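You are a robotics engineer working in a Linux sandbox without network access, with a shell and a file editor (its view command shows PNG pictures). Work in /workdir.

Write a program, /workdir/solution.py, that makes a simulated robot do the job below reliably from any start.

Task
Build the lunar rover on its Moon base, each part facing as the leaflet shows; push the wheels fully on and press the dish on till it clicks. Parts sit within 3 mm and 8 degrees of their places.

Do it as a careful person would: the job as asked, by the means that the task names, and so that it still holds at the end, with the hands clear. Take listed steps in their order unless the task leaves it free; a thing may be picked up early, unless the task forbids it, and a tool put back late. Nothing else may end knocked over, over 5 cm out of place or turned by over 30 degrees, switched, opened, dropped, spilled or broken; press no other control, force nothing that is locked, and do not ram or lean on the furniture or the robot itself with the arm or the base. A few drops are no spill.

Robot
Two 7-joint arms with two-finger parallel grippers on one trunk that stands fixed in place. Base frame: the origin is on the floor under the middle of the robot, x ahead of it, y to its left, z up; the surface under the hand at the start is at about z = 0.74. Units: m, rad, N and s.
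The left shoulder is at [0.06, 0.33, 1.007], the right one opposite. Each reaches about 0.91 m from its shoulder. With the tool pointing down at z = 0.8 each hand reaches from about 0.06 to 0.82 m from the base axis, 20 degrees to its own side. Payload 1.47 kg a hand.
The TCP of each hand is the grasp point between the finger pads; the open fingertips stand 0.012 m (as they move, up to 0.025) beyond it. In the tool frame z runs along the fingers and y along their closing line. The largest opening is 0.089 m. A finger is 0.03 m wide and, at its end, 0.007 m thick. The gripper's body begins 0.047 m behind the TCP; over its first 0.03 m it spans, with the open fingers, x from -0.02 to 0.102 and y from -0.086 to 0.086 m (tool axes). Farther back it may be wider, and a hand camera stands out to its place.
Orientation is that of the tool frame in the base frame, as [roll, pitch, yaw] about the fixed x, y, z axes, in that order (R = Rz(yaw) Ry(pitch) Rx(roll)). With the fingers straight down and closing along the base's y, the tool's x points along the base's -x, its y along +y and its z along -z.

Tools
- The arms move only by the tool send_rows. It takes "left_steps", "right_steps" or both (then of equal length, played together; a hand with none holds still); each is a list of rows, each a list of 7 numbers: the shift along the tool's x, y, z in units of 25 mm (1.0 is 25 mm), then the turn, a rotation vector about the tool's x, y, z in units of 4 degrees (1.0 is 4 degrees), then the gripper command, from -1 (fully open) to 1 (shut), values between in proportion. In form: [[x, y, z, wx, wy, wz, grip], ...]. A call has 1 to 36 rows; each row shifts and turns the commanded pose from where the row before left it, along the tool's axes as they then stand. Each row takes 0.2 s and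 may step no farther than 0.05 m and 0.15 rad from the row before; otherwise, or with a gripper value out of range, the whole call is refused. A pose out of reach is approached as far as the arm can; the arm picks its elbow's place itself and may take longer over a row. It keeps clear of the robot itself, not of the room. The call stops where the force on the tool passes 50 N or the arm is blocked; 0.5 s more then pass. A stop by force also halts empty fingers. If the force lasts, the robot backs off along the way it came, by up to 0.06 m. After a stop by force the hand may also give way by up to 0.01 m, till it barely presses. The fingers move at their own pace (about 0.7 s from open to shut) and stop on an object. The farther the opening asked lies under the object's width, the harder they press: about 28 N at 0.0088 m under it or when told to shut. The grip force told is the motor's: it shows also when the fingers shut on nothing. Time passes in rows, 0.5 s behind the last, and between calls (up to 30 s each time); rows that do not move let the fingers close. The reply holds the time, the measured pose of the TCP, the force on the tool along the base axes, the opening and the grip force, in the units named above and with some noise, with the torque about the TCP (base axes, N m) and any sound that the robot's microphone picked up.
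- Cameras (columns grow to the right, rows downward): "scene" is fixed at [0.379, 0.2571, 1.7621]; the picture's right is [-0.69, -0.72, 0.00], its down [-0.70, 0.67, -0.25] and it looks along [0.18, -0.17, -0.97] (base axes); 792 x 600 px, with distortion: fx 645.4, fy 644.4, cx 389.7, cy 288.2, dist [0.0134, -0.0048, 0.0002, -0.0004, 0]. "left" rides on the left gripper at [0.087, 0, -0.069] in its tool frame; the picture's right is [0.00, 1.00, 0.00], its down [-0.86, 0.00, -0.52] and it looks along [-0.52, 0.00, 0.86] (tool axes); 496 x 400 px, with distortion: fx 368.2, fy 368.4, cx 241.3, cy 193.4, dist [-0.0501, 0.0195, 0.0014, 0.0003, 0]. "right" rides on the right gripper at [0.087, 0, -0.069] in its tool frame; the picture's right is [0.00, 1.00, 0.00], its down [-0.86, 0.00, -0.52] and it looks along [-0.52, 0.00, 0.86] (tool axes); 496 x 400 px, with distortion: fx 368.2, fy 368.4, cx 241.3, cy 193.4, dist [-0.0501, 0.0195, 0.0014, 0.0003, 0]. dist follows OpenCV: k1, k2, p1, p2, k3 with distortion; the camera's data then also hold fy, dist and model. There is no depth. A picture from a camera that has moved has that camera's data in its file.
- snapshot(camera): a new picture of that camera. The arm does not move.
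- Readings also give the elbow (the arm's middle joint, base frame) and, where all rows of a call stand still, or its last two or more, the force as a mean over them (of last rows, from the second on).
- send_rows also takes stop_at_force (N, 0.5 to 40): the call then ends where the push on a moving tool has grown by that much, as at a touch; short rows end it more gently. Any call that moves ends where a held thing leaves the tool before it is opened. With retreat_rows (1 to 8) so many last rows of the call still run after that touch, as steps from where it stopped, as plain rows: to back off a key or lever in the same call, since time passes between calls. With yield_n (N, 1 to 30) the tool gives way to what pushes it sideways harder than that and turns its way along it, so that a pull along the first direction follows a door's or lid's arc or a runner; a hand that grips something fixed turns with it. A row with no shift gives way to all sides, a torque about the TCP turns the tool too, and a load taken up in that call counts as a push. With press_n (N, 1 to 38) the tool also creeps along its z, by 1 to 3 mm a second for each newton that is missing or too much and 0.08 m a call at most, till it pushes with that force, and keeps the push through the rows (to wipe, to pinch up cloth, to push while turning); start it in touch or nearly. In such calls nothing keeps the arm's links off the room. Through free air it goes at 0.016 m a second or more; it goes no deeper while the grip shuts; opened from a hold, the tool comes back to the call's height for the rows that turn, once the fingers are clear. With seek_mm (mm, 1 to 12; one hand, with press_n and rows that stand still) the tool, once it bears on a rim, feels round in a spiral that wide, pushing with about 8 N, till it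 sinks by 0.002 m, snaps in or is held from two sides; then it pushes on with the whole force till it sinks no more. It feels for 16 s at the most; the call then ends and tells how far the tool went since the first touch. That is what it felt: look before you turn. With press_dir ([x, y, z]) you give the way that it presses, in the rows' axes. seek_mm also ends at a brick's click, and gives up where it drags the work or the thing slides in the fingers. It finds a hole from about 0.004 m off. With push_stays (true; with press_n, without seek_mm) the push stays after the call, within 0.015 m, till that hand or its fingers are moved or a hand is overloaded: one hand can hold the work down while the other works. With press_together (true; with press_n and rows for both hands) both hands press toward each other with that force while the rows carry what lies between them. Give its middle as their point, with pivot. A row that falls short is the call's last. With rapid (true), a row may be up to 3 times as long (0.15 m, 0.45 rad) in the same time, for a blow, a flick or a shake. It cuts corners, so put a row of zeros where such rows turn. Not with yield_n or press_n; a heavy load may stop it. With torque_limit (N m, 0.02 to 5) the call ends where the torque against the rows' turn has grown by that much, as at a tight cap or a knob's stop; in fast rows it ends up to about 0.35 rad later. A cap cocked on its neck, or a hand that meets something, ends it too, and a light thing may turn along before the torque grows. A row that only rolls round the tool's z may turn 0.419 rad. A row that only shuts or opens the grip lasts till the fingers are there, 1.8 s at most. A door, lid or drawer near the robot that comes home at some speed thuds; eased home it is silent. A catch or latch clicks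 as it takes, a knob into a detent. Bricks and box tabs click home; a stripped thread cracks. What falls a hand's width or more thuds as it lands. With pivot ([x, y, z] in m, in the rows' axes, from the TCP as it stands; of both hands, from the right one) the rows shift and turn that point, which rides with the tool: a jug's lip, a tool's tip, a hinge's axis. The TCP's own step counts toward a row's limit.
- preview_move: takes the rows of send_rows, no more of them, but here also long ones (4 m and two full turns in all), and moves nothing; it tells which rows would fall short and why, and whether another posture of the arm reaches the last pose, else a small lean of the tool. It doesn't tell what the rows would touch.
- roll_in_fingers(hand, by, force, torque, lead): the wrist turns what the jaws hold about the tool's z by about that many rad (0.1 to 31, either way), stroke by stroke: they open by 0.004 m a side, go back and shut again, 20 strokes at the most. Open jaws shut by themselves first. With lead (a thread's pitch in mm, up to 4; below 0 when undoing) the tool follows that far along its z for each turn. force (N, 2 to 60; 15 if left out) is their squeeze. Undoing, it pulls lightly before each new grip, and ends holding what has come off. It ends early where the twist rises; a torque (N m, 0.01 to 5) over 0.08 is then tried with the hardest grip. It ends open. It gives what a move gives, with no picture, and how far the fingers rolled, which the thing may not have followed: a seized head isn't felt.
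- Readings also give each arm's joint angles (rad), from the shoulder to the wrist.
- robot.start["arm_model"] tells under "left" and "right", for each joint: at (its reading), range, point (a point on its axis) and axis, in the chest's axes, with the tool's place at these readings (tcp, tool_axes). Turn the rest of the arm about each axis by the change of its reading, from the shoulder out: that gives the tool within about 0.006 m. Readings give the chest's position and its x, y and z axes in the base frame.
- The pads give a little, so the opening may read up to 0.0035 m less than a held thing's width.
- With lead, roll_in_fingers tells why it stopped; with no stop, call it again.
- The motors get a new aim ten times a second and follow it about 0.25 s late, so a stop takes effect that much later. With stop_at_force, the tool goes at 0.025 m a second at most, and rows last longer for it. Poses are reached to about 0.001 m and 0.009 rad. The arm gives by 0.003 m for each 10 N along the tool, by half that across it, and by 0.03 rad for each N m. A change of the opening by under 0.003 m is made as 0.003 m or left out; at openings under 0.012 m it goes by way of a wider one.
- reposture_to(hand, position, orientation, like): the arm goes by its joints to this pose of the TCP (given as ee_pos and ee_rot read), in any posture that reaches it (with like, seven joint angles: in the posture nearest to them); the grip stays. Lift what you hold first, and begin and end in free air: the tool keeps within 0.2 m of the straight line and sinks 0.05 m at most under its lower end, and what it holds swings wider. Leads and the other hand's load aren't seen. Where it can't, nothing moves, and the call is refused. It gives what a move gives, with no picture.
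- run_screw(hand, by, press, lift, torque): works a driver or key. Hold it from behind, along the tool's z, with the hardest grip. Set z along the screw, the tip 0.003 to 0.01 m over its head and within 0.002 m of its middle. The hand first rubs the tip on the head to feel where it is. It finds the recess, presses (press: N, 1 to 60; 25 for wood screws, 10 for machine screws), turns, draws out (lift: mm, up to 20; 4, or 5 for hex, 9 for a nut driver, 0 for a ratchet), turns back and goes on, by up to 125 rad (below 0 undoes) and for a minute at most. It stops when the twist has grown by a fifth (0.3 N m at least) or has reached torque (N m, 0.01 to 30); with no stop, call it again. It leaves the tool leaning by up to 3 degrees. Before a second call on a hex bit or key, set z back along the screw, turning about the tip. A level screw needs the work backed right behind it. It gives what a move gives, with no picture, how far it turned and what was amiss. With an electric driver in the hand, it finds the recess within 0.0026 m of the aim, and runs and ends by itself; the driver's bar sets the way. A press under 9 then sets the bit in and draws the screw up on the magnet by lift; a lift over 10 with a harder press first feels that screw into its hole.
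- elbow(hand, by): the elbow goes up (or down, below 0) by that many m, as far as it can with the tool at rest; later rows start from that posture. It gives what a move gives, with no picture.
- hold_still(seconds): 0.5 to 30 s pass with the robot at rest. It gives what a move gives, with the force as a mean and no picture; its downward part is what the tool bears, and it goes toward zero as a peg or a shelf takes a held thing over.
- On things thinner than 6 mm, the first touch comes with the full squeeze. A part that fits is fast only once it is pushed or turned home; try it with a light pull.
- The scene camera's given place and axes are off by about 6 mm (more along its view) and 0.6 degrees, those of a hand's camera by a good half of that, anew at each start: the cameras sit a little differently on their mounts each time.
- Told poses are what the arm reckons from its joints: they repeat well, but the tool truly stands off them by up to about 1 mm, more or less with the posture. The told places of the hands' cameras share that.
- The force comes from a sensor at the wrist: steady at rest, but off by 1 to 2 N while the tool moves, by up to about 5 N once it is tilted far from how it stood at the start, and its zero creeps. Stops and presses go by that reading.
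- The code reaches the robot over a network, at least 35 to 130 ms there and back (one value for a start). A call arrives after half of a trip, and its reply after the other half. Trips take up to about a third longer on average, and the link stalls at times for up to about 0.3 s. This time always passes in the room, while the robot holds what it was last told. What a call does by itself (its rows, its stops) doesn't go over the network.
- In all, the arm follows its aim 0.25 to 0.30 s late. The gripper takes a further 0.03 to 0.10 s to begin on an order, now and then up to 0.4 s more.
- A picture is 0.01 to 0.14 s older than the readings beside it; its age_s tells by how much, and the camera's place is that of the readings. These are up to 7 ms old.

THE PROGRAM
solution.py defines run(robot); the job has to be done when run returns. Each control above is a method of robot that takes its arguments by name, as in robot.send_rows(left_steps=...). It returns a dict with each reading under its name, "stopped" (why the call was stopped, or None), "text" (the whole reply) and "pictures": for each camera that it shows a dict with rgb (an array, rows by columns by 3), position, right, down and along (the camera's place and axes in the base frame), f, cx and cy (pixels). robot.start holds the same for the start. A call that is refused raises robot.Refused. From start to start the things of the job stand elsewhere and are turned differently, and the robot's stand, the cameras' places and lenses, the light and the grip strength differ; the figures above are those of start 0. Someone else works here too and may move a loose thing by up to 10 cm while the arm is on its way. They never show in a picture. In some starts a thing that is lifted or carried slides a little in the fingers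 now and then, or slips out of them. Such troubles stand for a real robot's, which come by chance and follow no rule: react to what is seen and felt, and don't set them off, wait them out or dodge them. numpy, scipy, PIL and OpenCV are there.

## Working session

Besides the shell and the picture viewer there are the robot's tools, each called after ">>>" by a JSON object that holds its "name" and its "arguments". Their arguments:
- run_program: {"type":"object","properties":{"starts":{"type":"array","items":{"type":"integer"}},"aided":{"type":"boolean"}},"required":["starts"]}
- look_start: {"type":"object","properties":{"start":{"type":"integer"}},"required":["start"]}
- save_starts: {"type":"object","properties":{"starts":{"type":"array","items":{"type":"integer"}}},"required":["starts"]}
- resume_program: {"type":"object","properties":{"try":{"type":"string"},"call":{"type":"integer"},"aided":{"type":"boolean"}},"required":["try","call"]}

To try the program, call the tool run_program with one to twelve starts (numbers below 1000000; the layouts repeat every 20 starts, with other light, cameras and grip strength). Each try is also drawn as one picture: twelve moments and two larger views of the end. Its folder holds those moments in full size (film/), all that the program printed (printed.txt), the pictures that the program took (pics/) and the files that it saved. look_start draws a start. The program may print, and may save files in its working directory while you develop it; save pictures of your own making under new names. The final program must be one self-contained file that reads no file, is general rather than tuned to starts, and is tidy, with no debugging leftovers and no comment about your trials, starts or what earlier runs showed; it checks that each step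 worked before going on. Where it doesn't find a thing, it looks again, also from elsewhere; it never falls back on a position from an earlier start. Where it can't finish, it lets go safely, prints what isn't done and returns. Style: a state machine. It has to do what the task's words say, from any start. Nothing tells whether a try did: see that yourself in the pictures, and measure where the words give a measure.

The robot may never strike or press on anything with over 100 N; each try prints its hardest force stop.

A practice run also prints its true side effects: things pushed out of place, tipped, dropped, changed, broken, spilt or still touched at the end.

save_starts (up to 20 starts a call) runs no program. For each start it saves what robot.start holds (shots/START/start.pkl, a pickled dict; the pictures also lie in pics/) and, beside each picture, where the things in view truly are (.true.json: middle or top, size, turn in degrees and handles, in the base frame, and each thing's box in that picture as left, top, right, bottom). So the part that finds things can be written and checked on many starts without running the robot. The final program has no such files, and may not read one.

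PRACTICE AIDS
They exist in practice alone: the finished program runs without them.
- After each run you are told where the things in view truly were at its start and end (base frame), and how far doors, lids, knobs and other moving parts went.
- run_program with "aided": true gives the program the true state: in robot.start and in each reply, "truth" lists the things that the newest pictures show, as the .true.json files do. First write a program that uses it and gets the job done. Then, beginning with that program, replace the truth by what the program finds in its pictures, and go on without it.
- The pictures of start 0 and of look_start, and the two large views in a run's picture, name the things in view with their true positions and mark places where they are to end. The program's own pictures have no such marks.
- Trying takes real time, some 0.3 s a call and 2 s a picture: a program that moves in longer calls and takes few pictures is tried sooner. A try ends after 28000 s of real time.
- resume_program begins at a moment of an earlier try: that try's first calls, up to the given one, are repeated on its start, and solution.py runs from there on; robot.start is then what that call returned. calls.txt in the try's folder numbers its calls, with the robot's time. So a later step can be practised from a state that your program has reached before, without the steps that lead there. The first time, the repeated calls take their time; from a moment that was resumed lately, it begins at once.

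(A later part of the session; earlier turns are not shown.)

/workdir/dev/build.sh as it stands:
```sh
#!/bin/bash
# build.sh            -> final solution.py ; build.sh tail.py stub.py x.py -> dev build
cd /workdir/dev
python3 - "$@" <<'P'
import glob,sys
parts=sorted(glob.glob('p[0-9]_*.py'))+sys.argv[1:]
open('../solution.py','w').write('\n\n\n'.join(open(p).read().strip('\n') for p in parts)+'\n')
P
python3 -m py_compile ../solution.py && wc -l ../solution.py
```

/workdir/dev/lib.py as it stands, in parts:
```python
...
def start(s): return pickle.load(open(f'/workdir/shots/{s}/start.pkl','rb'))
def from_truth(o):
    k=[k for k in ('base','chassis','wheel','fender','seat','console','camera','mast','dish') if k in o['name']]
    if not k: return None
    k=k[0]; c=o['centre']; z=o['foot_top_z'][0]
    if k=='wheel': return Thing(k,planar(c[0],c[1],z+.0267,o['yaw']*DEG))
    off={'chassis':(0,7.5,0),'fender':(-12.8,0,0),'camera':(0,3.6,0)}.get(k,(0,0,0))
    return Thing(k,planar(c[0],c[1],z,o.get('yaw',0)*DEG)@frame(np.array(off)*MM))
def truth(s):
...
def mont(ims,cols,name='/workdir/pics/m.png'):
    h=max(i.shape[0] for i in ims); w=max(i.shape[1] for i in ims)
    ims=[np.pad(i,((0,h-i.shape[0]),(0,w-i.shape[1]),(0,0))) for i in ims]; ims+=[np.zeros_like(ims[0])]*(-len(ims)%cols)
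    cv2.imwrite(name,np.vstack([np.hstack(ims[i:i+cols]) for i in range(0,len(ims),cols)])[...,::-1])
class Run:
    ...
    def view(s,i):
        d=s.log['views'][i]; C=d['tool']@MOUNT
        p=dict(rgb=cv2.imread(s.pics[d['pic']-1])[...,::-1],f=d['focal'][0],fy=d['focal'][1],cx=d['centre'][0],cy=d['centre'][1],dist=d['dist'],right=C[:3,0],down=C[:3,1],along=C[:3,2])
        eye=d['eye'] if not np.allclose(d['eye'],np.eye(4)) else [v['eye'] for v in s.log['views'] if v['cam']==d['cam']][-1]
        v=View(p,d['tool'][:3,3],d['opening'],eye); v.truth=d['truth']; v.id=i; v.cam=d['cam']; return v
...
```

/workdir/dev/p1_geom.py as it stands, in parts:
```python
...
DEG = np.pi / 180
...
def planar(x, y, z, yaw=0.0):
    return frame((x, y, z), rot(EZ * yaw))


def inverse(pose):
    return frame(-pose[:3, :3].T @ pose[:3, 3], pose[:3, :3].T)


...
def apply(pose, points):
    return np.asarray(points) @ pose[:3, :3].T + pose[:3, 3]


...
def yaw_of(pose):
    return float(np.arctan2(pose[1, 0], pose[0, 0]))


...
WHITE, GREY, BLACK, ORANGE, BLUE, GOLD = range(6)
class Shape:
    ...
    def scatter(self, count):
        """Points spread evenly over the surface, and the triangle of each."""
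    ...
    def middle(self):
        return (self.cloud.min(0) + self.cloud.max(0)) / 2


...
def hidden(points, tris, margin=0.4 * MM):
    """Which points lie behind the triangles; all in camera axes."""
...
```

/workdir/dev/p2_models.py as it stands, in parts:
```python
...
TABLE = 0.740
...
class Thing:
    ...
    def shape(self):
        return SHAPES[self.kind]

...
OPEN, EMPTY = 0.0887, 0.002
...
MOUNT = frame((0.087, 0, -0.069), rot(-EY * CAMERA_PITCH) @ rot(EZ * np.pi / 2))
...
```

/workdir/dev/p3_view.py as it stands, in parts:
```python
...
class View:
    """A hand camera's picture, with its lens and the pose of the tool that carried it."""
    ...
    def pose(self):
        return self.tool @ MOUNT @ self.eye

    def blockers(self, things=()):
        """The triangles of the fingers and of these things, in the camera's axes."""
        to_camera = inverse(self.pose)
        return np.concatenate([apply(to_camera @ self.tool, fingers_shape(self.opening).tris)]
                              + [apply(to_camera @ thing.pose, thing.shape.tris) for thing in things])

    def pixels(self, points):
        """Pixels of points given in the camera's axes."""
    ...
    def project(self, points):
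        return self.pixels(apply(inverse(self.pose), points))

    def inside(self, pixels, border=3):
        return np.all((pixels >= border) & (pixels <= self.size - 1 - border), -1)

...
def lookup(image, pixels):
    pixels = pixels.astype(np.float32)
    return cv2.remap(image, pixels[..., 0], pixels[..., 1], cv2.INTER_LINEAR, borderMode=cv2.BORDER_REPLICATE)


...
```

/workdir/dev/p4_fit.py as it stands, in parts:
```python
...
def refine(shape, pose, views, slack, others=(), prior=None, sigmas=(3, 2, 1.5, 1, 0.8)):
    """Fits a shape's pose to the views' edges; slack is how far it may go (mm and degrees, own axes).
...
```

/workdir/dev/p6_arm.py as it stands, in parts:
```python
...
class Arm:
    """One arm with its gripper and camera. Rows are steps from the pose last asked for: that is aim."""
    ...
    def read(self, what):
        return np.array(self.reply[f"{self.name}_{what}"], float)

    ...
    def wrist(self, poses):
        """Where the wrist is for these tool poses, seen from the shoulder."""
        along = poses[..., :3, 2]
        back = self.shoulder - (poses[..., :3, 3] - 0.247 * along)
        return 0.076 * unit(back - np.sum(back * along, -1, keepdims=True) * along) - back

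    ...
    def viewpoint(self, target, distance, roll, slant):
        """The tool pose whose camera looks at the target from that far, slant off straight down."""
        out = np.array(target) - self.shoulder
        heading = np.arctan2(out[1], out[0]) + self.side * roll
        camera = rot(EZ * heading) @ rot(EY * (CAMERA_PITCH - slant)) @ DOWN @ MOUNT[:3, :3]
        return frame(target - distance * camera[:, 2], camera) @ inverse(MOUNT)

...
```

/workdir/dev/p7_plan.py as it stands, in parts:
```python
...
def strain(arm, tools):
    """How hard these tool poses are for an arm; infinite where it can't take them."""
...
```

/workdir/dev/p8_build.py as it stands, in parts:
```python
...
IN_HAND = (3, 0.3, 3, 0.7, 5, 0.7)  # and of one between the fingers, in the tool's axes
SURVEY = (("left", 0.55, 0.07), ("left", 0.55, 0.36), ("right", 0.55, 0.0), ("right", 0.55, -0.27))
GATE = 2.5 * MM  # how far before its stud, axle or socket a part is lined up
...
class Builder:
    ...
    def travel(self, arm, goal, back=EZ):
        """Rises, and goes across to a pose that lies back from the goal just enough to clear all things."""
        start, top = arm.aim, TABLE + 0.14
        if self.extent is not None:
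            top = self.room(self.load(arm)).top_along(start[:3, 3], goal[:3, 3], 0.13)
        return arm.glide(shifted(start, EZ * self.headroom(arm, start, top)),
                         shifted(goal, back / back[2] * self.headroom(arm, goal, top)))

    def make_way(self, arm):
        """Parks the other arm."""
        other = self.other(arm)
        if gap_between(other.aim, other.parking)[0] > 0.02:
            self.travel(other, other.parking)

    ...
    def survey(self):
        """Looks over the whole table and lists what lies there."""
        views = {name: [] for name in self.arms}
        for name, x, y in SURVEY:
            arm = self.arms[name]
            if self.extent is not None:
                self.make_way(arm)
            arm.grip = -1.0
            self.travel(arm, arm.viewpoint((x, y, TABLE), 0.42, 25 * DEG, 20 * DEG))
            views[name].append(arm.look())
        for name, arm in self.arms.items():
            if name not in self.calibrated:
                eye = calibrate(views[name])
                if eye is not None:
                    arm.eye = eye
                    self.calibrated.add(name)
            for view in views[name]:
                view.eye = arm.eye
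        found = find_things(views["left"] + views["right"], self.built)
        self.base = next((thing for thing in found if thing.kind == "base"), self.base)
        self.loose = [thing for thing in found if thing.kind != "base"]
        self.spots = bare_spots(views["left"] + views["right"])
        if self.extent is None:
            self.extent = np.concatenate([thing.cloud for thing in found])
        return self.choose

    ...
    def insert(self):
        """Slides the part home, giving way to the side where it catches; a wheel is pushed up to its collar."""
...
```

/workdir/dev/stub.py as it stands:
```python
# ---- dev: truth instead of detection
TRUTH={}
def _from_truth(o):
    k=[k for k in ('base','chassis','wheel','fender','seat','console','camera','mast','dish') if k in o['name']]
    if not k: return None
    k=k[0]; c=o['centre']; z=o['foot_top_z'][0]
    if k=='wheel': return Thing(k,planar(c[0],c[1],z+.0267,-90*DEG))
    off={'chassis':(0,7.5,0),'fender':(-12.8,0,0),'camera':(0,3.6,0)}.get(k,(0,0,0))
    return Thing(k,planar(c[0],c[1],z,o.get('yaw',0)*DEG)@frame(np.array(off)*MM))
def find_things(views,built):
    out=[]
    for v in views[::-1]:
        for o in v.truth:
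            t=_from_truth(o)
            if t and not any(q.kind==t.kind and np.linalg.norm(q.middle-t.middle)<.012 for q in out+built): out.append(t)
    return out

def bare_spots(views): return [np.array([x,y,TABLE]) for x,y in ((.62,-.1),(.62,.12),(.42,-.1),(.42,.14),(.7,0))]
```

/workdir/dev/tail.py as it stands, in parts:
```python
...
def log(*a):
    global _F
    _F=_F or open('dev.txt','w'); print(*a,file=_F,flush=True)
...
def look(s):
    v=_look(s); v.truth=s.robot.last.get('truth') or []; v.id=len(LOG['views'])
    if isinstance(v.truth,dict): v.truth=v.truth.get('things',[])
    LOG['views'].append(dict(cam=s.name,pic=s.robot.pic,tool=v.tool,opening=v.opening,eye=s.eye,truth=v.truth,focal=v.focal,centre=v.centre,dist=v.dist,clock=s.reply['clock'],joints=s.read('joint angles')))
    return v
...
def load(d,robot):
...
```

```bash
cd /workdir/dev; cat > t_cover.py <<'E'
from lib import *
class R: pass
r=R(); r.start=start(0); arms={n:Arm(r,n) for n in('left','right')}
S=(("left",.44,.12,5),("left",.66,.12,22),("left",.66,.40,22),("left",.44,.42,5),("right",.44,-.03,5),("right",.66,-.03,22),("right",.66,-.28,22),("right",.44,-.30,5))
X,Y=np.meshgrid(np.arange(.85,.24,-.04),np.arange(.66,-.56,-.03),indexing='ij'); P=np.c_[X.ravel(),Y.ravel(),np.full(X.size,.76)]
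N=np.zeros(len(P),int)
for n,x,y,sl in S:
    a=arms[n]; t=a.viewpoint((x,y,TABLE),.42,25*DEG,sl*DEG); C=t@MOUNT
    v=View(dict(rgb=np.zeros((400,496,3)),f=368,cx=248,cy=200,right=C[:3,0],down=C[:3,1],along=C[:3,2]),t[:3,3],OPEN,np.eye(4))
    L=apply(inverse(v.pose),P); ok=v.inside(v.pixels(L),15)&~hidden(L,v.blockers()); N+=ok
    w=a.wrist(t); print(n,t[:3,3].round(3),'wrist r %.2f z %.2f d %.2f'%(np.hypot(*w[:2]),w[2],np.linalg.norm(w)),strain(a,t[None]).round(1))
for row,x in zip(N.reshape(X.shape),X[:,0]): print('%.2f'%x,''.join(map(str,row)))
print('     '+''.join('|' if abs(y*10-round(y*10))<.15 else ' ' for y in Y[0]))
E
python3 t_cover.py; python3 - <<'E'
import pickle
for s in (0,3,5,10,19):
    d=pickle.load(open(f'/workdir/shots/{s}/start.pkl','rb')); print(s,d['left_ee_pos'],d['right_ee_pos'],d['chest position'],d['left_ee_rot'])
E
```

```text
left [0.451 0.119 1.058] wrist r 0.48 z 0.30 d 0.56 [4.]
left [0.578 0.112 1.048] wrist r 0.52 z 0.29 d 0.60 [1.3]
left [0.59  0.357 1.048] wrist r 0.49 z 0.29 d 0.57 [1.]
left [0.449 0.427 1.058] wrist r 0.43 z 0.30 d 0.53 [4.1]
right [ 0.451 -0.027  1.058] wrist r 0.53 z 0.30 d 0.61 [4.7]
right [ 0.578 -0.032  1.048] wrist r 0.56 z 0.29 d 0.63 [5.]
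right [ 0.583 -0.252  1.048] wrist r 0.49 z 0.29 d 0.57 [1.]
right [ 0.45  -0.304  1.058] wrist r 0.42 z 0.30 d 0.52 [4.1]
0.85 00011111111111221122222222112111111111110
0.81 01111111111122221122222222222111111111110
0.77 11111111111122322122222222322112211111100
0.73 01111111122122332122222233322222111111100
0.69 00111111222222233322222233322222111111000
0.65 00111122212234344422222344422233221111111
0.61 11112222223233444544444545522333222221111
0.57 01122222223333443444444545433342222222220
0.53 01222222223434334344444434544443222222200
0.49 11122222223333433444444454433443222222100
0.45 00111222222222233332222233322222122221101
0.41 00111122112222233322222333322222111111111
0.37 11111111112222232222222333322222111111111
0.33 01111111112222112222222233322222211111110
0.29 00111111112221112222222222122221111111110
0.25 00011111111000001222222221000001111111100
       |  |   |  |  |   |  |  |   |  |  |   | 
0 [0.4985, 0.1807, 0.9871] [0.4168, -0.2017, 1.0263] [-0.0002, -0.0002, 1.007] [-3.142, 0.0, -3.14]
3 [0.5487, 0.3227, 0.9914] [0.3635, -0.1453, 1.0819] [-0.0001, -0.0001, 1.0069] [-3.137, -0.001, 3.14]
5 [0.4339, 0.1599, 1.0028] [0.4189, -0.1951, 1.0541] [-0.0001, 0.0, 1.0071] [-3.141, -0.002, -3.141]
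10 [0.4626, 0.0213, 1.0812] [0.4745, -0.3295, 1.0487] [0.0, 0.0001, 1.0069] [-3.14, 0.002, -3.14]
19 [0.5218, 0.1044, 0.9941] [0.4091, -0.2166, 1.0722] [0.0001, -0.0001, 1.007] [-3.142, 0.0, 3.142]
```

```bash
cd /workdir/dev; python3 - <<'E'
s=open('p8_build.py').read()
s=s.replace('''SURVEY = (("left", 0.55, 0.07), ("left", 0.55, 0.36), ("right", 0.55, 0.0), ("right", 0.55, -0.27))''',
'''SURVEY = {"left": ((0.44, 0.12, 5), (0.66, 0.14, 24), (0.66, 0.40, 22), (0.44, 0.42, 5)),  # x, y and slant
          "right": ((0.44, -0.05, 5), (0.66, -0.06, 24), (0.66, -0.29, 22), (0.44, -0.31, 5))}''')
s=s.replace('''        views = {name: [] for name in self.arms}
        for name, x, y in SURVEY:
            arm = self.arms[name]
            if self.extent is not None:
                self.make_way(arm)
            arm.grip = -1.0
            self.travel(arm, arm.viewpoint((x, y, TABLE), 0.42, 25 * DEG, 20 * DEG))
            views[name].append(arm.look())
''','''        views = {name: [] for name in self.arms}
        for name, arm in self.arms.items():
            if self.extent is not None:
                self.make_way(arm)
            arm.grip = -1.0
            for x, y, slant in SURVEY[name]:
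                self.travel(arm, arm.viewpoint((x, y, TABLE), 0.42, 25 * DEG, slant * DEG))
                views[name].append(arm.look())
''')
open('p8_build.py','w').write(s)
E
cat > x5.py <<'E'
STOP=lambda b,n: n=='choose'
E
./build.sh stub.py tail.py x5.py
```

```text
1538 ../solution.py
```

>>> {"name": "run_program", "arguments": {"starts": [100,101,102,103,104,105,106,107,108,109], "aided": true}}

```text
start 100: the program ran to its end; ended at 30 s after 24 calls; force stops 0; side effects: none; picture: runs/015_start100/film.png
truly, at the start (base frame, m): moon base middle [0.555, 0.104, 0.756], turned -176.0 degrees; rover chassis middle [0.583, 0.428, 0.77], turned -93.0 degrees; rover wheel middle [0.485, -0.106, 0.77], turned -112.0 degrees; orange fender middle [0.575, -0.103, 0.758], turned -86.0 degrees; rover wheel middle [0.488, -0.156, 0.77], turned -112.0 degrees; orange fender middle [0.603, -0.17, 0.758], turned 80.0 degrees; rover wheel middle [0.492, -0.206, 0.77], turned -112.0 degrees; orange fender middle [0.67, -0.096, 0.758], turned -86.0 degrees; rover wheel middle [0.495, -0.256, 0.77], turned -112.0 degrees; orange fender middle [0.675, -0.169, 0.758], turned -86.0 degrees; blue rover seat middle [0.565, 0.317, 0.767], turned -93.0 degrees; blue rover seat middle [0.63, 0.313, 0.767], turned -93.0 degrees; black console middle [0.505, 0.323, 0.764], turned -93.0 degrees; gold camera middle [0.694, 0.31, 0.763], turned -93.0 degrees; antenna mast middle [0.69, -0.246, 0.777], turned -86.0 degrees; gold dish antenna middle [0.595, -0.25, 0.761], turned -86.0 degrees
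truly, at the end (base frame, m): moon base middle [0.555, 0.104, 0.756], turned -176.0 degrees; rover chassis middle [0.583, 0.428, 0.77], turned -93.0 degrees; rover wheel middle [0.485, -0.106, 0.77], turned -112.0 degrees; orange fender middle [0.575, -0.103, 0.758], turned -86.0 degrees; rover wheel middle [0.488, -0.156, 0.77], turned -112.0 degrees; orange fender middle [0.603, -0.17, 0.758], turned 80.0 degrees; rover wheel middle [0.492, -0.206, 0.77], turned -112.0 degrees; orange fender middle [0.67, -0.096, 0.758], turned -86.0 degrees; rover wheel middle [0.495, -0.256, 0.77], turned -112.0 degrees; orange fender middle [0.675, -0.169, 0.758], turned -86.0 degrees; blue rover seat middle [0.565, 0.317, 0.767], turned -93.0 degrees; blue rover seat middle [0.63, 0.313, 0.767], turned -93.0 degrees; black console middle [0.505, 0.323, 0.764], turned -93.0 degrees; gold camera middle [0.694, 0.31, 0.763], turned -93.0 degrees; antenna mast middle [0.69, -0.246, 0.777], turned -86.0 degrees; gold dish antenna middle [0.595, -0.25, 0.761], turned -86.0 degrees
real 25 s, calls 24, pics 8

start 101: the program ran to its end; ended at 29 s after 24 calls; force stops 0; side effects: none; picture: runs/015_start101/film.png
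truly, at the start (base frame, m): moon base middle [0.587, 0.032, 0.756], turned -105.0 degrees; rover chassis middle [0.568, 0.374, 0.77], turned -96.0 degrees; rover wheel middle [0.495, -0.14, 0.77], turned -118.0 degrees; orange fender middle [0.585, -0.143, 0.758], turned -90.0 degrees; rover wheel middle [0.495, -0.19, 0.77], turned -118.0 degrees; orange fender middle [0.585, -0.216, 0.758], turned -90.0 degrees; rover wheel middle [0.495, -0.24, 0.77], turned -118.0 degrees; orange fender middle [0.68, -0.143, 0.758], turned -90.0 degrees; rover wheel middle [0.495, -0.29, 0.77], turned -118.0 degrees; orange fender middle [0.68, -0.216, 0.758], turned -90.0 degrees; blue rover seat middle [0.545, 0.263, 0.767], turned -96.0 degrees; blue rover seat middle [0.609, 0.257, 0.767], turned -96.0 degrees; black console middle [0.485, 0.272, 0.764], turned -96.0 degrees; gold camera middle [0.674, 0.25, 0.763], turned -96.0 degrees; antenna mast middle [0.69, -0.293, 0.777], turned -90.0 degrees; gold dish antenna middle [0.63, -0.304, 0.761], turned -47.0 degrees
truly, at the end (base frame, m): moon base middle [0.587, 0.032, 0.756], turned -105.0 degrees; rover chassis middle [0.568, 0.374, 0.77], turned -96.0 degrees; rover wheel middle [0.495, -0.14, 0.77], turned -118.0 degrees; orange fender middle [0.585, -0.143, 0.758], turned -90.0 degrees; rover wheel middle [0.495, -0.19, 0.77], turned -118.0 degrees; orange fender middle [0.585, -0.216, 0.758], turned -90.0 degrees; rover wheel middle [0.495, -0.24, 0.77], turned -118.0 degrees; orange fender middle [0.68, -0.143, 0.758], turned -90.0 degrees; rover wheel middle [0.495, -0.29, 0.77], turned -118.0 degrees; orange fender middle [0.68, -0.216, 0.758], turned -90.0 degrees; blue rover seat middle [0.545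, 0.263, 0.767], turned -96.0 degrees; blue rover seat middle [0.609, 0.257, 0.767], turned -96.0 degrees; black console middle [0.485, 0.272, 0.764], turned -96.0 degrees; gold camera middle [0.674, 0.25, 0.763], turned -96.0 degrees; antenna mast middle [0.69, -0.293, 0.777], turned -90.0 degrees; gold dish antenna middle [0.63, -0.304, 0.761], turned -47.0 degrees
real 25 s, calls 24, pics 8

start 102: the program ran to its end; ended at 27 s after 24 calls; force stops 0; side effects: none; picture: runs/015_start102/film.png
truly, at the start (base frame, m): moon base middle [0.503, 0.07, 0.756], turned 13.0 degrees; rover chassis middle [0.512, 0.377, 0.77], turned -88.0 degrees; rover wheel middle [0.445, -0.14, 0.77], turned -106.0 degrees; orange fender middle [0.535, -0.143, 0.758], turned -90.0 degrees; rover wheel middle [0.445, -0.19, 0.77], turned -106.0 degrees; orange fender middle [0.535, -0.216, 0.758], turned -90.0 degrees; rover wheel middle [0.445, -0.24, 0.77], turned -106.0 degrees; orange fender middle [0.63, -0.143, 0.758], turned -90.0 degrees; rover wheel middle [0.445, -0.29, 0.77], turned -106.0 degrees; orange fender middle [0.63, -0.216, 0.758], turned -90.0 degrees; blue rover seat middle [0.504, 0.265, 0.767], turned -88.0 degrees; blue rover seat middle [0.569, 0.268, 0.767], turned -88.0 degrees; black console middle [0.444, 0.265, 0.764], turned -88.0 degrees; gold camera middle [0.633, 0.27, 0.763], turned -88.0 degrees; antenna mast middle [0.64, -0.293, 0.777], turned -90.0 degrees; gold dish antenna middle [0.545, -0.291, 0.761], turned -90.0 degrees
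truly, at the end (base frame, m): moon base middle [0.503, 0.07, 0.756], turned 13.0 degrees; rover chassis middle [0.512, 0.377, 0.77], turned -88.0 degrees; rover wheel middle [0.445, -0.14, 0.77], turned -106.0 degrees; orange fender middle [0.535, -0.143, 0.758], turned -90.0 degrees; rover wheel middle [0.445, -0.19, 0.77], turned -106.0 degrees; orange fender middle [0.535, -0.216, 0.758], turned -90.0 degrees; rover wheel middle [0.445, -0.24, 0.77], turned -106.0 degrees; orange fender middle [0.63, -0.143, 0.758], turned -90.0 degrees; rover wheel middle [0.445, -0.29, 0.77], turned -106.0 degrees; orange fender middle [0.63, -0.216, 0.758], turned -90.0 degrees; blue rover seat middle [0.504, 0.265, 0.767], turned -88.0 degrees; blue rover seat middle [0.569, 0.268, 0.767], turned -88.0 degrees; black console middle [0.444, 0.265, 0.764], turned -88.0 degrees; gold camera middle [0.633, 0.27, 0.763], turned -88.0 degrees; antenna mast middle [0.64, -0.293, 0.777], turned -90.0 degrees; gold dish antenna middle [0.545, -0.291, 0.761], turned -90.0 degrees
real 23 s, calls 24, pics 8

start 103: the program ran to its end; ended at 28 s after 24 calls; force stops 0; side effects: none; picture: runs/015_start103/film.png
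truly, at the start (base frame, m): moon base middle [0.481, 0.18, 0.756], turned -96.0 degrees; rover chassis middle [0.429, 0.481, 0.77], turned -96.0 degrees; rover wheel middle [0.345, -0.04, 0.77], turned -106.0 degrees; orange fender middle [0.435, -0.043, 0.758], turned -90.0 degrees; rover wheel middle [0.345, -0.09, 0.77], turned -106.0 degrees; orange fender middle [0.435, -0.116, 0.758], turned -90.0 degrees; rover wheel middle [0.345, -0.14, 0.77], turned -106.0 degrees; orange fender middle [0.53, -0.043, 0.758], turned -90.0 degrees; rover wheel middle [0.345, -0.19, 0.77], turned -106.0 degrees; orange fender middle [0.53, -0.116, 0.758], turned -90.0 degrees; blue rover seat middle [0.405, 0.371, 0.767], turned -96.0 degrees; blue rover seat middle [0.47, 0.364, 0.767], turned -96.0 degrees; black console middle [0.346, 0.38, 0.764], turned -96.0 degrees; gold camera middle [0.534, 0.358, 0.763], turned -96.0 degrees; antenna mast middle [0.54, -0.193, 0.777], turned -90.0 degrees; gold dish antenna middle [0.445, -0.191, 0.761], turned -90.0 degrees
truly, at the end (base frame, m): moon base middle [0.481, 0.18, 0.756], turned -96.0 degrees; rover chassis middle [0.429, 0.481, 0.77], turned -96.0 degrees; rover wheel middle [0.345, -0.04, 0.77], turned -106.0 degrees; orange fender middle [0.435, -0.043, 0.758], turned -90.0 degrees; rover wheel middle [0.345, -0.09, 0.77], turned -106.0 degrees; orange fender middle [0.435, -0.116, 0.758], turned -90.0 degrees; rover wheel middle [0.345, -0.14, 0.77], turned -106.0 degrees; orange fender middle [0.53, -0.043, 0.758], turned -90.0 degrees; rover wheel middle [0.345, -0.19, 0.77], turned -106.0 degrees; orange fender middle [0.53, -0.116, 0.758], turned -90.0 degrees; blue rover seat middle [0.405, 0.371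, 0.767], turned -96.0 degrees; blue rover seat middle [0.47, 0.364, 0.767], turned -96.0 degrees; black console middle [0.346, 0.38, 0.764], turned -96.0 degrees; gold camera middle [0.534, 0.358, 0.763], turned -96.0 degrees; antenna mast middle [0.54, -0.193, 0.777], turned -90.0 degrees; gold dish antenna middle [0.445, -0.191, 0.761], turned -90.0 degrees
real 23 s, calls 24, pics 8

start 104: the program ran to its end; ended at 29 s after 24 calls; force stops 0; side effects: none; picture: runs/015_start104/film.png
truly, at the start (base frame, m): moon base middle [0.595, 0.064, 0.756], turned -102.0 degrees; rover chassis middle [0.571, 0.376, 0.77], turned -90.0 degrees; rover wheel middle [0.495, -0.14, 0.77], turned -106.0 degrees; orange fender middle [0.585, -0.143, 0.758], turned -90.0 degrees; rover wheel middle [0.495, -0.19, 0.77], turned -106.0 degrees; orange fender middle [0.585, -0.216, 0.758], turned -90.0 degrees; rover wheel middle [0.495, -0.24, 0.77], turned -106.0 degrees; orange fender middle [0.68, -0.143, 0.758], turned -90.0 degrees; rover wheel middle [0.495, -0.29, 0.77], turned -106.0 degrees; orange fender middle [0.68, -0.216, 0.758], turned -90.0 degrees; blue rover seat middle [0.558, 0.264, 0.767], turned -90.0 degrees; blue rover seat middle [0.623, 0.264, 0.767], turned -90.0 degrees; black console middle [0.498, 0.268, 0.764], turned -90.0 degrees; gold camera middle [0.687, 0.264, 0.763], turned -90.0 degrees; antenna mast middle [0.69, -0.293, 0.777], turned -90.0 degrees; gold dish antenna middle [0.595, -0.291, 0.761], turned -90.0 degrees
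truly, at the end (base frame, m): moon base middle [0.595, 0.064, 0.756], turned -102.0 degrees; rover chassis middle [0.571, 0.376, 0.77], turned -90.0 degrees; rover wheel middle [0.495, -0.14, 0.77], turned -106.0 degrees; orange fender middle [0.585, -0.143, 0.758], turned -90.0 degrees; rover wheel middle [0.495, -0.19, 0.77], turned -106.0 degrees; orange fender middle [0.585, -0.216, 0.758], turned -90.0 degrees; rover wheel middle [0.495, -0.24, 0.77], turned -106.0 degrees; orange fender middle [0.68, -0.143, 0.758], turned -90.0 degrees; rover wheel middle [0.495, -0.29, 0.77], turned -106.0 degrees; orange fender middle [0.68, -0.216, 0.758], turned -90.0 degrees; blue rover seat middle [0.558, 0.264, 0.767], turned -90.0 degrees; blue rover seat middle [0.623, 0.264, 0.767], turned -90.0 degrees; black console middle [0.498, 0.268, 0.764], turned -90.0 degrees; gold camera middle [0.687, 0.264, 0.763], turned -90.0 degrees; antenna mast middle [0.69, -0.293, 0.777], turned -90.0 degrees; gold dish antenna middle [0.595, -0.291, 0.761], turned -90.0 degrees
real 25 s, calls 24, pics 8

start 105: the program ran to its end; ended at 28 s after 24 calls; force stops 0; side effects: none; picture: runs/015_start105/film.png
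truly, at the start (base frame, m): moon base middle [0.67, 0.124, 0.756], turned 79.0 degrees; rover chassis middle [0.614, 0.425, 0.77], turned -78.0 degrees; rover wheel middle [0.537, -0.114, 0.77], turned -106.0 degrees; orange fender middle [0.627, -0.108, 0.758], turned -84.0 degrees; rover wheel middle [0.542, -0.164, 0.77], turned -106.0 degrees; orange fender middle [0.634, -0.18, 0.758], turned -84.0 degrees; rover wheel middle [0.547, -0.213, 0.77], turned -106.0 degrees; orange fender middle [0.721, -0.098, 0.758], turned -84.0 degrees; rover wheel middle [0.552, -0.263, 0.77], turned -106.0 degrees; orange fender middle [0.728, -0.171, 0.758], turned -84.0 degrees; blue rover seat middle [0.625, 0.313, 0.767], turned -78.0 degrees; blue rover seat middle [0.689, 0.326, 0.767], turned -78.0 degrees; black console middle [0.566, 0.303, 0.764], turned -78.0 degrees; gold camera middle [0.752, 0.34, 0.763], turned -78.0 degrees; antenna mast middle [0.746, -0.247, 0.777], turned -84.0 degrees; gold dish antenna middle [0.664, -0.265, 0.761], turned 153.0 degrees
truly, at the end (base frame, m): moon base middle [0.67, 0.124, 0.756], turned 79.0 degrees; rover chassis middle [0.614, 0.425, 0.77], turned -78.0 degrees; rover wheel middle [0.537, -0.114, 0.77], turned -106.0 degrees; orange fender middle [0.627, -0.108, 0.758], turned -84.0 degrees; rover wheel middle [0.542, -0.164, 0.77], turned -106.0 degrees; orange fender middle [0.634, -0.18, 0.758], turned -84.0 degrees; rover wheel middle [0.547, -0.213, 0.77], turned -106.0 degrees; orange fender middle [0.721, -0.098, 0.758], turned -84.0 degrees; rover wheel middle [0.552, -0.263, 0.77], turned -106.0 degrees; orange fender middle [0.728, -0.171, 0.758], turned -84.0 degrees; blue rover seat middle [0.625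, 0.313, 0.767], turned -78.0 degrees; blue rover seat middle [0.689, 0.326, 0.767], turned -78.0 degrees; black console middle [0.566, 0.303, 0.764], turned -78.0 degrees; gold camera middle [0.752, 0.34, 0.763], turned -78.0 degrees; antenna mast middle [0.746, -0.247, 0.777], turned -84.0 degrees; gold dish antenna middle [0.664, -0.265, 0.761], turned 153.0 degrees
real 23 s, calls 24, pics 8

start 106: the program ran to its end; ended at 28 s after 24 calls; force stops 0; side effects: none; picture: runs/015_start106/film.png
truly, at the start (base frame, m): moon base middle [0.482, -0.015, 0.756], turned 105.0 degrees; rover chassis middle [0.475, 0.283, 0.77], turned -91.0 degrees; rover wheel middle [0.394, -0.257, 0.77], turned -97.0 degrees; orange fender middle [0.484, -0.256, 0.758], turned -88.0 degrees; rover wheel middle [0.396, -0.307, 0.77], turned -97.0 degrees; orange fender middle [0.487, -0.329, 0.758], turned -88.0 degrees; rover wheel middle [0.398, -0.357, 0.77], turned -97.0 degrees; orange fender middle [0.579, -0.252, 0.758], turned -88.0 degrees; rover wheel middle [0.4, -0.407, 0.77], turned -97.0 degrees; orange fender middle [0.569, -0.326, 0.759], turned -38.0 degrees; blue rover seat middle [0.46, 0.172, 0.767], turned -91.0 degrees; blue rover seat middle [0.525, 0.17, 0.767], turned -91.0 degrees; black console middle [0.4, 0.176, 0.764], turned -91.0 degrees; gold camera middle [0.589, 0.168, 0.763], turned -91.0 degrees; antenna mast middle [0.595, -0.402, 0.777], turned -88.0 degrees; gold dish antenna middle [0.5, -0.404, 0.761], turned -88.0 degrees
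truly, at the end (base frame, m): moon base middle [0.482, -0.015, 0.756], turned 105.0 degrees; rover chassis middle [0.475, 0.283, 0.77], turned -91.0 degrees; rover wheel middle [0.394, -0.257, 0.77], turned -97.0 degrees; orange fender middle [0.484, -0.256, 0.758], turned -88.0 degrees; rover wheel middle [0.396, -0.307, 0.77], turned -97.0 degrees; orange fender middle [0.487, -0.329, 0.758], turned -88.0 degrees; rover wheel middle [0.398, -0.357, 0.77], turned -97.0 degrees; orange fender middle [0.579, -0.252, 0.758], turned -88.0 degrees; rover wheel middle [0.4, -0.407, 0.77], turned -97.0 degrees; orange fender middle [0.569, -0.326, 0.759], turned -38.0 degrees; blue rover seat middle [0.46, 0.172, 0.767], turned -91.0 degrees; blue rover seat middle [0.525, 0.17, 0.767], turned -91.0 degrees; black console middle [0.4, 0.176, 0.764], turned -91.0 degrees; gold camera middle [0.589, 0.168, 0.763], turned -91.0 degrees; antenna mast middle [0.595, -0.402, 0.777], turned -88.0 degrees; gold dish antenna middle [0.5, -0.404, 0.761], turned -88.0 degrees
real 24 s, calls 24, pics 8

start 107: the program ran to its end; ended at 27 s after 24 calls; force stops 0; side effects: none; picture: runs/015_start107/film.png
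truly, at the start (base frame, m): moon base middle [0.63, 0.064, 0.756], turned 62.0 degrees; rover chassis middle [0.591, 0.378, 0.77], turned -86.0 degrees; rover wheel middle [0.495, -0.14, 0.77], turned -115.0 degrees; orange fender middle [0.585, -0.143, 0.758], turned -90.0 degrees; rover wheel middle [0.495, -0.19, 0.77], turned -115.0 degrees; orange fender middle [0.585, -0.216, 0.758], turned -90.0 degrees; rover wheel middle [0.495, -0.24, 0.77], turned -115.0 degrees; orange fender middle [0.68, -0.143, 0.758], turned -90.0 degrees; rover wheel middle [0.495, -0.29, 0.77], turned -115.0 degrees; orange fender middle [0.68, -0.216, 0.758], turned -90.0 degrees; blue rover seat middle [0.585, 0.266, 0.767], turned -86.0 degrees; blue rover seat middle [0.65, 0.27, 0.767], turned -86.0 degrees; black console middle [0.525, 0.265, 0.764], turned -86.0 degrees; gold camera middle [0.715, 0.274, 0.763], turned -86.0 degrees; antenna mast middle [0.69, -0.293, 0.777], turned -90.0 degrees; gold dish antenna middle [0.617, -0.304, 0.761], turned -113.0 degrees
truly, at the end (base frame, m): moon base middle [0.63, 0.064, 0.756], turned 62.0 degrees; rover chassis middle [0.591, 0.378, 0.77], turned -86.0 degrees; rover wheel middle [0.495, -0.14, 0.77], turned -115.0 degrees; orange fender middle [0.585, -0.143, 0.758], turned -90.0 degrees; rover wheel middle [0.495, -0.19, 0.77], turned -115.0 degrees; orange fender middle [0.585, -0.216, 0.758], turned -90.0 degrees; rover wheel middle [0.495, -0.24, 0.77], turned -115.0 degrees; orange fender middle [0.68, -0.143, 0.758], turned -90.0 degrees; rover wheel middle [0.495, -0.29, 0.77], turned -115.0 degrees; orange fender middle [0.68, -0.216, 0.758], turned -90.0 degrees; blue rover seat middle [0.585, 0.266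, 0.767], turned -86.0 degrees; blue rover seat middle [0.65, 0.27, 0.767], turned -86.0 degrees; black console middle [0.525, 0.265, 0.764], turned -86.0 degrees; gold camera middle [0.715, 0.274, 0.763], turned -86.0 degrees; antenna mast middle [0.69, -0.293, 0.777], turned -90.0 degrees; gold dish antenna middle [0.617, -0.304, 0.761], turned -113.0 degrees
real 24 s, calls 24, pics 8

start 108: the program ran to its end; ended at 28 s after 24 calls; force stops 0; side effects: none; picture: runs/015_start108/film.png
truly, at the start (base frame, m): moon base middle [0.553, 0.075, 0.756], turned 113.0 degrees; rover chassis middle [0.573, 0.396, 0.77], turned -109.0 degrees; rover wheel middle [0.495, -0.14, 0.77], turned -112.0 degrees; orange fender middle [0.585, -0.143, 0.758], turned -90.0 degrees; rover wheel middle [0.495, -0.19, 0.77], turned -112.0 degrees; orange fender middle [0.585, -0.216, 0.758], turned -90.0 degrees; rover wheel middle [0.495, -0.24, 0.77], turned -112.0 degrees; orange fender middle [0.68, -0.143, 0.758], turned -90.0 degrees; rover wheel middle [0.495, -0.29, 0.77], turned -112.0 degrees; orange fender middle [0.68, -0.216, 0.758], turned -90.0 degrees; blue rover seat middle [0.55, 0.265, 0.767], turned -95.0 degrees; blue rover seat middle [0.615, 0.259, 0.767], turned -95.0 degrees; black console middle [0.491, 0.273, 0.764], turned -95.0 degrees; gold camera middle [0.679, 0.253, 0.763], turned -95.0 degrees; antenna mast middle [0.69, -0.293, 0.777], turned -90.0 degrees; gold dish antenna middle [0.621, -0.286, 0.761], turned -153.0 degrees
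truly, at the end (base frame, m): moon base middle [0.553, 0.075, 0.756], turned 113.0 degrees; rover chassis middle [0.573, 0.396, 0.77], turned -109.0 degrees; rover wheel middle [0.495, -0.14, 0.77], turned -112.0 degrees; orange fender middle [0.585, -0.143, 0.758], turned -90.0 degrees; rover wheel middle [0.495, -0.19, 0.77], turned -112.0 degrees; orange fender middle [0.585, -0.216, 0.758], turned -90.0 degrees; rover wheel middle [0.495, -0.24, 0.77], turned -112.0 degrees; orange fender middle [0.68, -0.143, 0.758], turned -90.0 degrees; rover wheel middle [0.495, -0.29, 0.77], turned -112.0 degrees; orange fender middle [0.68, -0.216, 0.758], turned -90.0 degrees; blue rover seat middle [0.55, 0.265, 0.767], turned -95.0 degrees; blue rover seat middle [0.615, 0.259, 0.767], turned -95.0 degrees; black console middle [0.491, 0.273, 0.764], turned -95.0 degrees; gold camera middle [0.679, 0.253, 0.763], turned -95.0 degrees; antenna mast middle [0.69, -0.293, 0.777], turned -90.0 degrees; gold dish antenna middle [0.621, -0.286, 0.761], turned -153.0 degrees
real 24 s, calls 24, pics 8

start 109: the program ran to its end; ended at 27 s after 24 calls; force stops 0; side effects: none; picture: runs/015_start109/film.png
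truly, at the start (base frame, m): moon base middle [0.637, 0.01, 0.756], turned -152.0 degrees; rover chassis middle [0.597, 0.342, 0.77], turned 83.0 degrees; rover wheel middle [0.495, -0.19, 0.77], turned -108.0 degrees; orange fender middle [0.585, -0.193, 0.758], turned -90.0 degrees; rover wheel middle [0.495, -0.24, 0.77], turned -108.0 degrees; orange fender middle [0.585, -0.266, 0.758], turned -90.0 degrees; rover wheel middle [0.495, -0.29, 0.77], turned -108.0 degrees; orange fender middle [0.68, -0.193, 0.758], turned -90.0 degrees; rover wheel middle [0.495, -0.34, 0.77], turned -108.0 degrees; orange fender middle [0.68, -0.266, 0.758], turned -90.0 degrees; blue rover seat middle [0.572, 0.221, 0.767], turned -92.0 degrees; blue rover seat middle [0.637, 0.218, 0.767], turned -92.0 degrees; black console middle [0.512, 0.226, 0.764], turned -92.0 degrees; gold camera middle [0.701, 0.216, 0.763], turned -92.0 degrees; antenna mast middle [0.69, -0.343, 0.777], turned -90.0 degrees; gold dish antenna middle [0.596, -0.35, 0.761], turned 136.0 degrees
truly, at the end (base frame, m): moon base middle [0.637, 0.01, 0.756], turned -152.0 degrees; rover chassis middle [0.597, 0.342, 0.77], turned 83.0 degrees; rover wheel middle [0.495, -0.19, 0.77], turned -108.0 degrees; orange fender middle [0.585, -0.193, 0.758], turned -90.0 degrees; rover wheel middle [0.495, -0.24, 0.77], turned -108.0 degrees; orange fender middle [0.585, -0.266, 0.758], turned -90.0 degrees; rover wheel middle [0.495, -0.29, 0.77], turned -108.0 degrees; orange fender middle [0.68, -0.193, 0.758], turned -90.0 degrees; rover wheel middle [0.495, -0.34, 0.77], turned -108.0 degrees; orange fender middle [0.68, -0.266, 0.758], turned -90.0 degrees; blue rover seat middle [0.572, 0.221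, 0.767], turned -92.0 degrees; blue rover seat middle [0.637, 0.218, 0.767], turned -92.0 degrees; black console middle [0.512, 0.226, 0.764], turned -92.0 degrees; gold camera middle [0.701, 0.216, 0.763], turned -92.0 degrees; antenna mast middle [0.69, -0.343, 0.777], turned -90.0 degrees; gold dish antenna middle [0.596, -0.35, 0.761], turned 136.0 degrees
real 23 s, calls 24, pics 8
```

```bash
cd /workdir/dev; cat >> lib.py <<'E'
def survey(name):
    r=Run(name); n=8 if int(name[:3])>=15 else 4; V=[r.view(i) for i in range(n)]
    T=[]
    for v in V:
        for o in v.truth:
            t=from_truth(o)
            if t and not any(q.kind==t.kind and np.linalg.norm(q.middle-t.middle)<.012 for q in T): T.append(t)
    if not T: T=truth(int(r.dir.split('start')[1])%20)
    fy=np.median([yaw_of(t.pose) for t in T if t.kind=='fender'])
    for t in T:
        if t.kind=='wheel': t.pose=planar(*t.pose[:3,3],fy)
    return V,T
E
cat > /tmp/a.py <<'E'
import sys; sys.path.insert(0,'/workdir/dev')
from lib import *
ims=[];S={}
for s in range(100,110):
    V,T=survey('015_start%d'%s); row=[]
    for t in T:
        t.pose,q=refine(t.shape,t.pose,V,(3,3,1,.2,.2,3),[o for o in T if o is not t]); row.append('%s%.2f'%(t.kind[:3],q))
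        pts,idx=t.shape.scatter(300)
        for v in V:
            L=apply(inverse(v.pose)@t.pose,pts); px=v.pixels(L); ok=v.inside(px); ok[ok]=~hidden(L[ok],v.blockers(T))
            if ok.sum()>10:
                c=lookup(v.rgb,px[ok][None])[0]
                for p in set(t.shape.tri_paint[idx[ok]]): S.setdefault((t.kind,p),[]).append(c[t.shape.tri_paint[idx[ok]]==p])
    print(s,' '.join(row),'median',np.median(np.concatenate([v.rgb[::5,::5].reshape(-1,3) for v in V]),0).round())
    for k in ('console','mast','camera','dish'):
        t=[t for t in T if t.kind==k][0]; n=0
        for v in V:
            p=v.project(t.middle)
            if v.inside(p,30) and n<2 and not hidden(apply(inverse(v.pose),t.middle[None]),v.blockers())[0]:
                ims.append(cv2.resize(cv2.getRectSubPix(v.rgb,(60,60),tuple(map(float,p))),(180,180),interpolation=cv2.INTER_CUBIC).clip(0,255).astype(np.uint8)[::-1,::-1]); n+=1
        ims+=[np.zeros((180,180,3),np.uint8)]*(2-n)
ims=[ims[j*8+i] for i in range(8) for j in range(10)]
mont(ims,10)
for k,c in S.items():
    c=np.concatenate(c)+8; a=np.log(c[:,0]/c[:,1]); b=np.log(c[:,2]/c[:,1]); f=lambda x:np.percentile(x,[10,50,90]).round(2)
    print(k[0],'WHITE GREY BLACK ORANGE BLUE GOLD'.split()[k[1]],'r/g',f(a),'b/g',f(b),'max',f(c.max(1)-8))
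E
python3 /tmp/a.py
```

```text
100 bas0.44 cha0.65 whe0.40 fen0.56 whe0.57 fen0.65 whe0.65 fen0.58 whe0.74 fen0.71 sea0.62 sea0.65 con0.59 cam0.68 mas0.54 dis0.67 median [181. 155. 121.]
101 bas0.39 cha0.69 whe0.50 fen0.50 whe0.51 fen0.57 whe0.55 fen0.26 whe0.64 fen0.31 sea0.60 sea0.60 con0.62 cam0.61 mas0.29 dis0.47 median [169. 157. 131.]
102 bas0.36 cha0.58 whe0.44 fen0.49 whe0.54 fen0.50 whe0.62 fen0.57 whe0.56 fen0.64 sea0.44 sea0.43 con0.49 cam0.62 mas0.23 dis0.50 median [160. 143. 117.]
103 bas0.59 cha0.67 whe0.61 fen0.52 whe0.62 fen0.49 whe0.78 fen0.40 whe0.80 fen0.56 sea0.59 sea0.59 con0.63 cam0.67 mas0.44 dis0.72 median [160. 135. 104.]
104 bas0.35 cha0.56 whe0.65 fen0.65 whe0.79 fen0.67 whe0.80 fen0.68 whe0.80 fen0.74 sea0.34 sea0.43 con0.30 cam0.45 mas0.54 dis0.72 median [177. 149. 120.]
105 bas0.54 cha0.68 whe0.60 fen0.52 whe0.69 fen0.67 whe0.68 fen0.58 whe0.72 fen0.71 sea0.66 sea0.63 con0.61 cam0.58 mas0.48 dis0.59 median [172. 154. 124.]
106 bas0.43 cha0.39 whe0.64 fen0.60 whe0.73 fen0.59 whe0.69 fen0.62 whe0.67 fen0.57 sea0.37 sea0.45 con0.39 cam0.44 mas0.21 dis0.61 median [178. 160. 139.]
107 bas0.37 cha0.67 whe0.56 fen0.51 whe0.63 fen0.58 whe0.60 fen0.51 whe0.51 fen0.67 sea0.56 sea0.48 con0.51 cam0.43 mas0.34 dis0.55 median [171. 156. 128.]
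108 bas0.29 cha0.67 whe0.27 fen0.47 whe0.30 fen0.43 whe0.40 fen0.24 whe0.39 fen0.29 sea0.55 sea0.55 con0.41 cam0.49 mas0.19 dis0.24 median [161. 142. 113.]
109 bas0.56 cha0.60 whe0.65 fen0.55 whe0.53 fen0.53 whe0.57 fen0.63 whe0.68 fen0.59 sea0.51 sea0.53 con0.45 cam0.47 mas0.49 dis0.56 median [192. 172. 139.]
base GREY r/g [0.   0.05 0.1 ] b/g [-0.11 -0.07 -0.03] max [ 95.61 167.12 206.69]
base BLACK r/g [-0.02  0.03  0.08] b/g [-0.09 -0.04  0.01] max [ 34.12 100.12 161.27]
chassis WHITE r/g [-0.05  0.    0.05] b/g [-0.07 -0.02  0.  ] max [104.66 217.99 254.82]
chassis GREY r/g [-0.12 -0.02  0.02] b/g [-0.05 -0.02  0.  ] max [127.43 191.82 253.23]
chassis BLACK r/g [-0.15 -0.04  0.04] b/g [-0.04 -0.01  0.02] max [ 41.19  97.36 170.35]
chassis GOLD r/g [0.   0.14 0.25] b/g [-0.96 -0.39 -0.07] max [111.22 199.21 254.21]
wheel GREY r/g [0.03 0.07 0.12] b/g [-0.2  -0.14 -0.07] max [ 68.7  106.25 163.33]
wheel BLACK r/g [0.01 0.06 0.12] b/g [-0.19 -0.11 -0.01] max [ 43.47  78.66 139.68]
fender ORANGE r/g [0.22 0.49 0.65] b/g [-0.88 -0.49 -0.23] max [137.36 214.09 253.86]
seat GREY r/g [-0.54 -0.35 -0.23] b/g [-0.01  0.07  0.31] max [ 53.38  73.65 149.37]
seat BLUE r/g [-0.38 -0.26 -0.11] b/g [0.09 0.33 0.42] max [ 69.78 144.65 236.43]
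console BLACK r/g [-0.56 -0.33 -0.  ] b/g [-0.07 -0.02  0.02] max [ 38.62  83.51 195.65]
camera GREY r/g [-0.32 -0.13  0.02] b/g [-0.13 -0.05 -0.01] max [ 46.02  83.07 146.69]
camera BLACK r/g [-0.43 -0.06  0.09] b/g [-0.37 -0.02  0.02] max [ 31.68  59.31 107.63]
camera GOLD r/g [-0.04  0.16  0.26] b/g [-1.1  -0.78 -0.28] max [ 72.61 166.72 250.69]
mast WHITE r/g [0.03 0.07 0.13] b/g [-0.21 -0.14 -0.07] max [121.75 176.58 234.45]
dish GREY r/g [0.03 0.12 0.21] b/g [-0.48 -0.24 -0.08] max [ 72.52 141.31 248.51]
dish GOLD r/g [0.12 0.24 0.32] b/g [-1.11 -0.68 -0.33] max [103.09 152.7  237.19]
```

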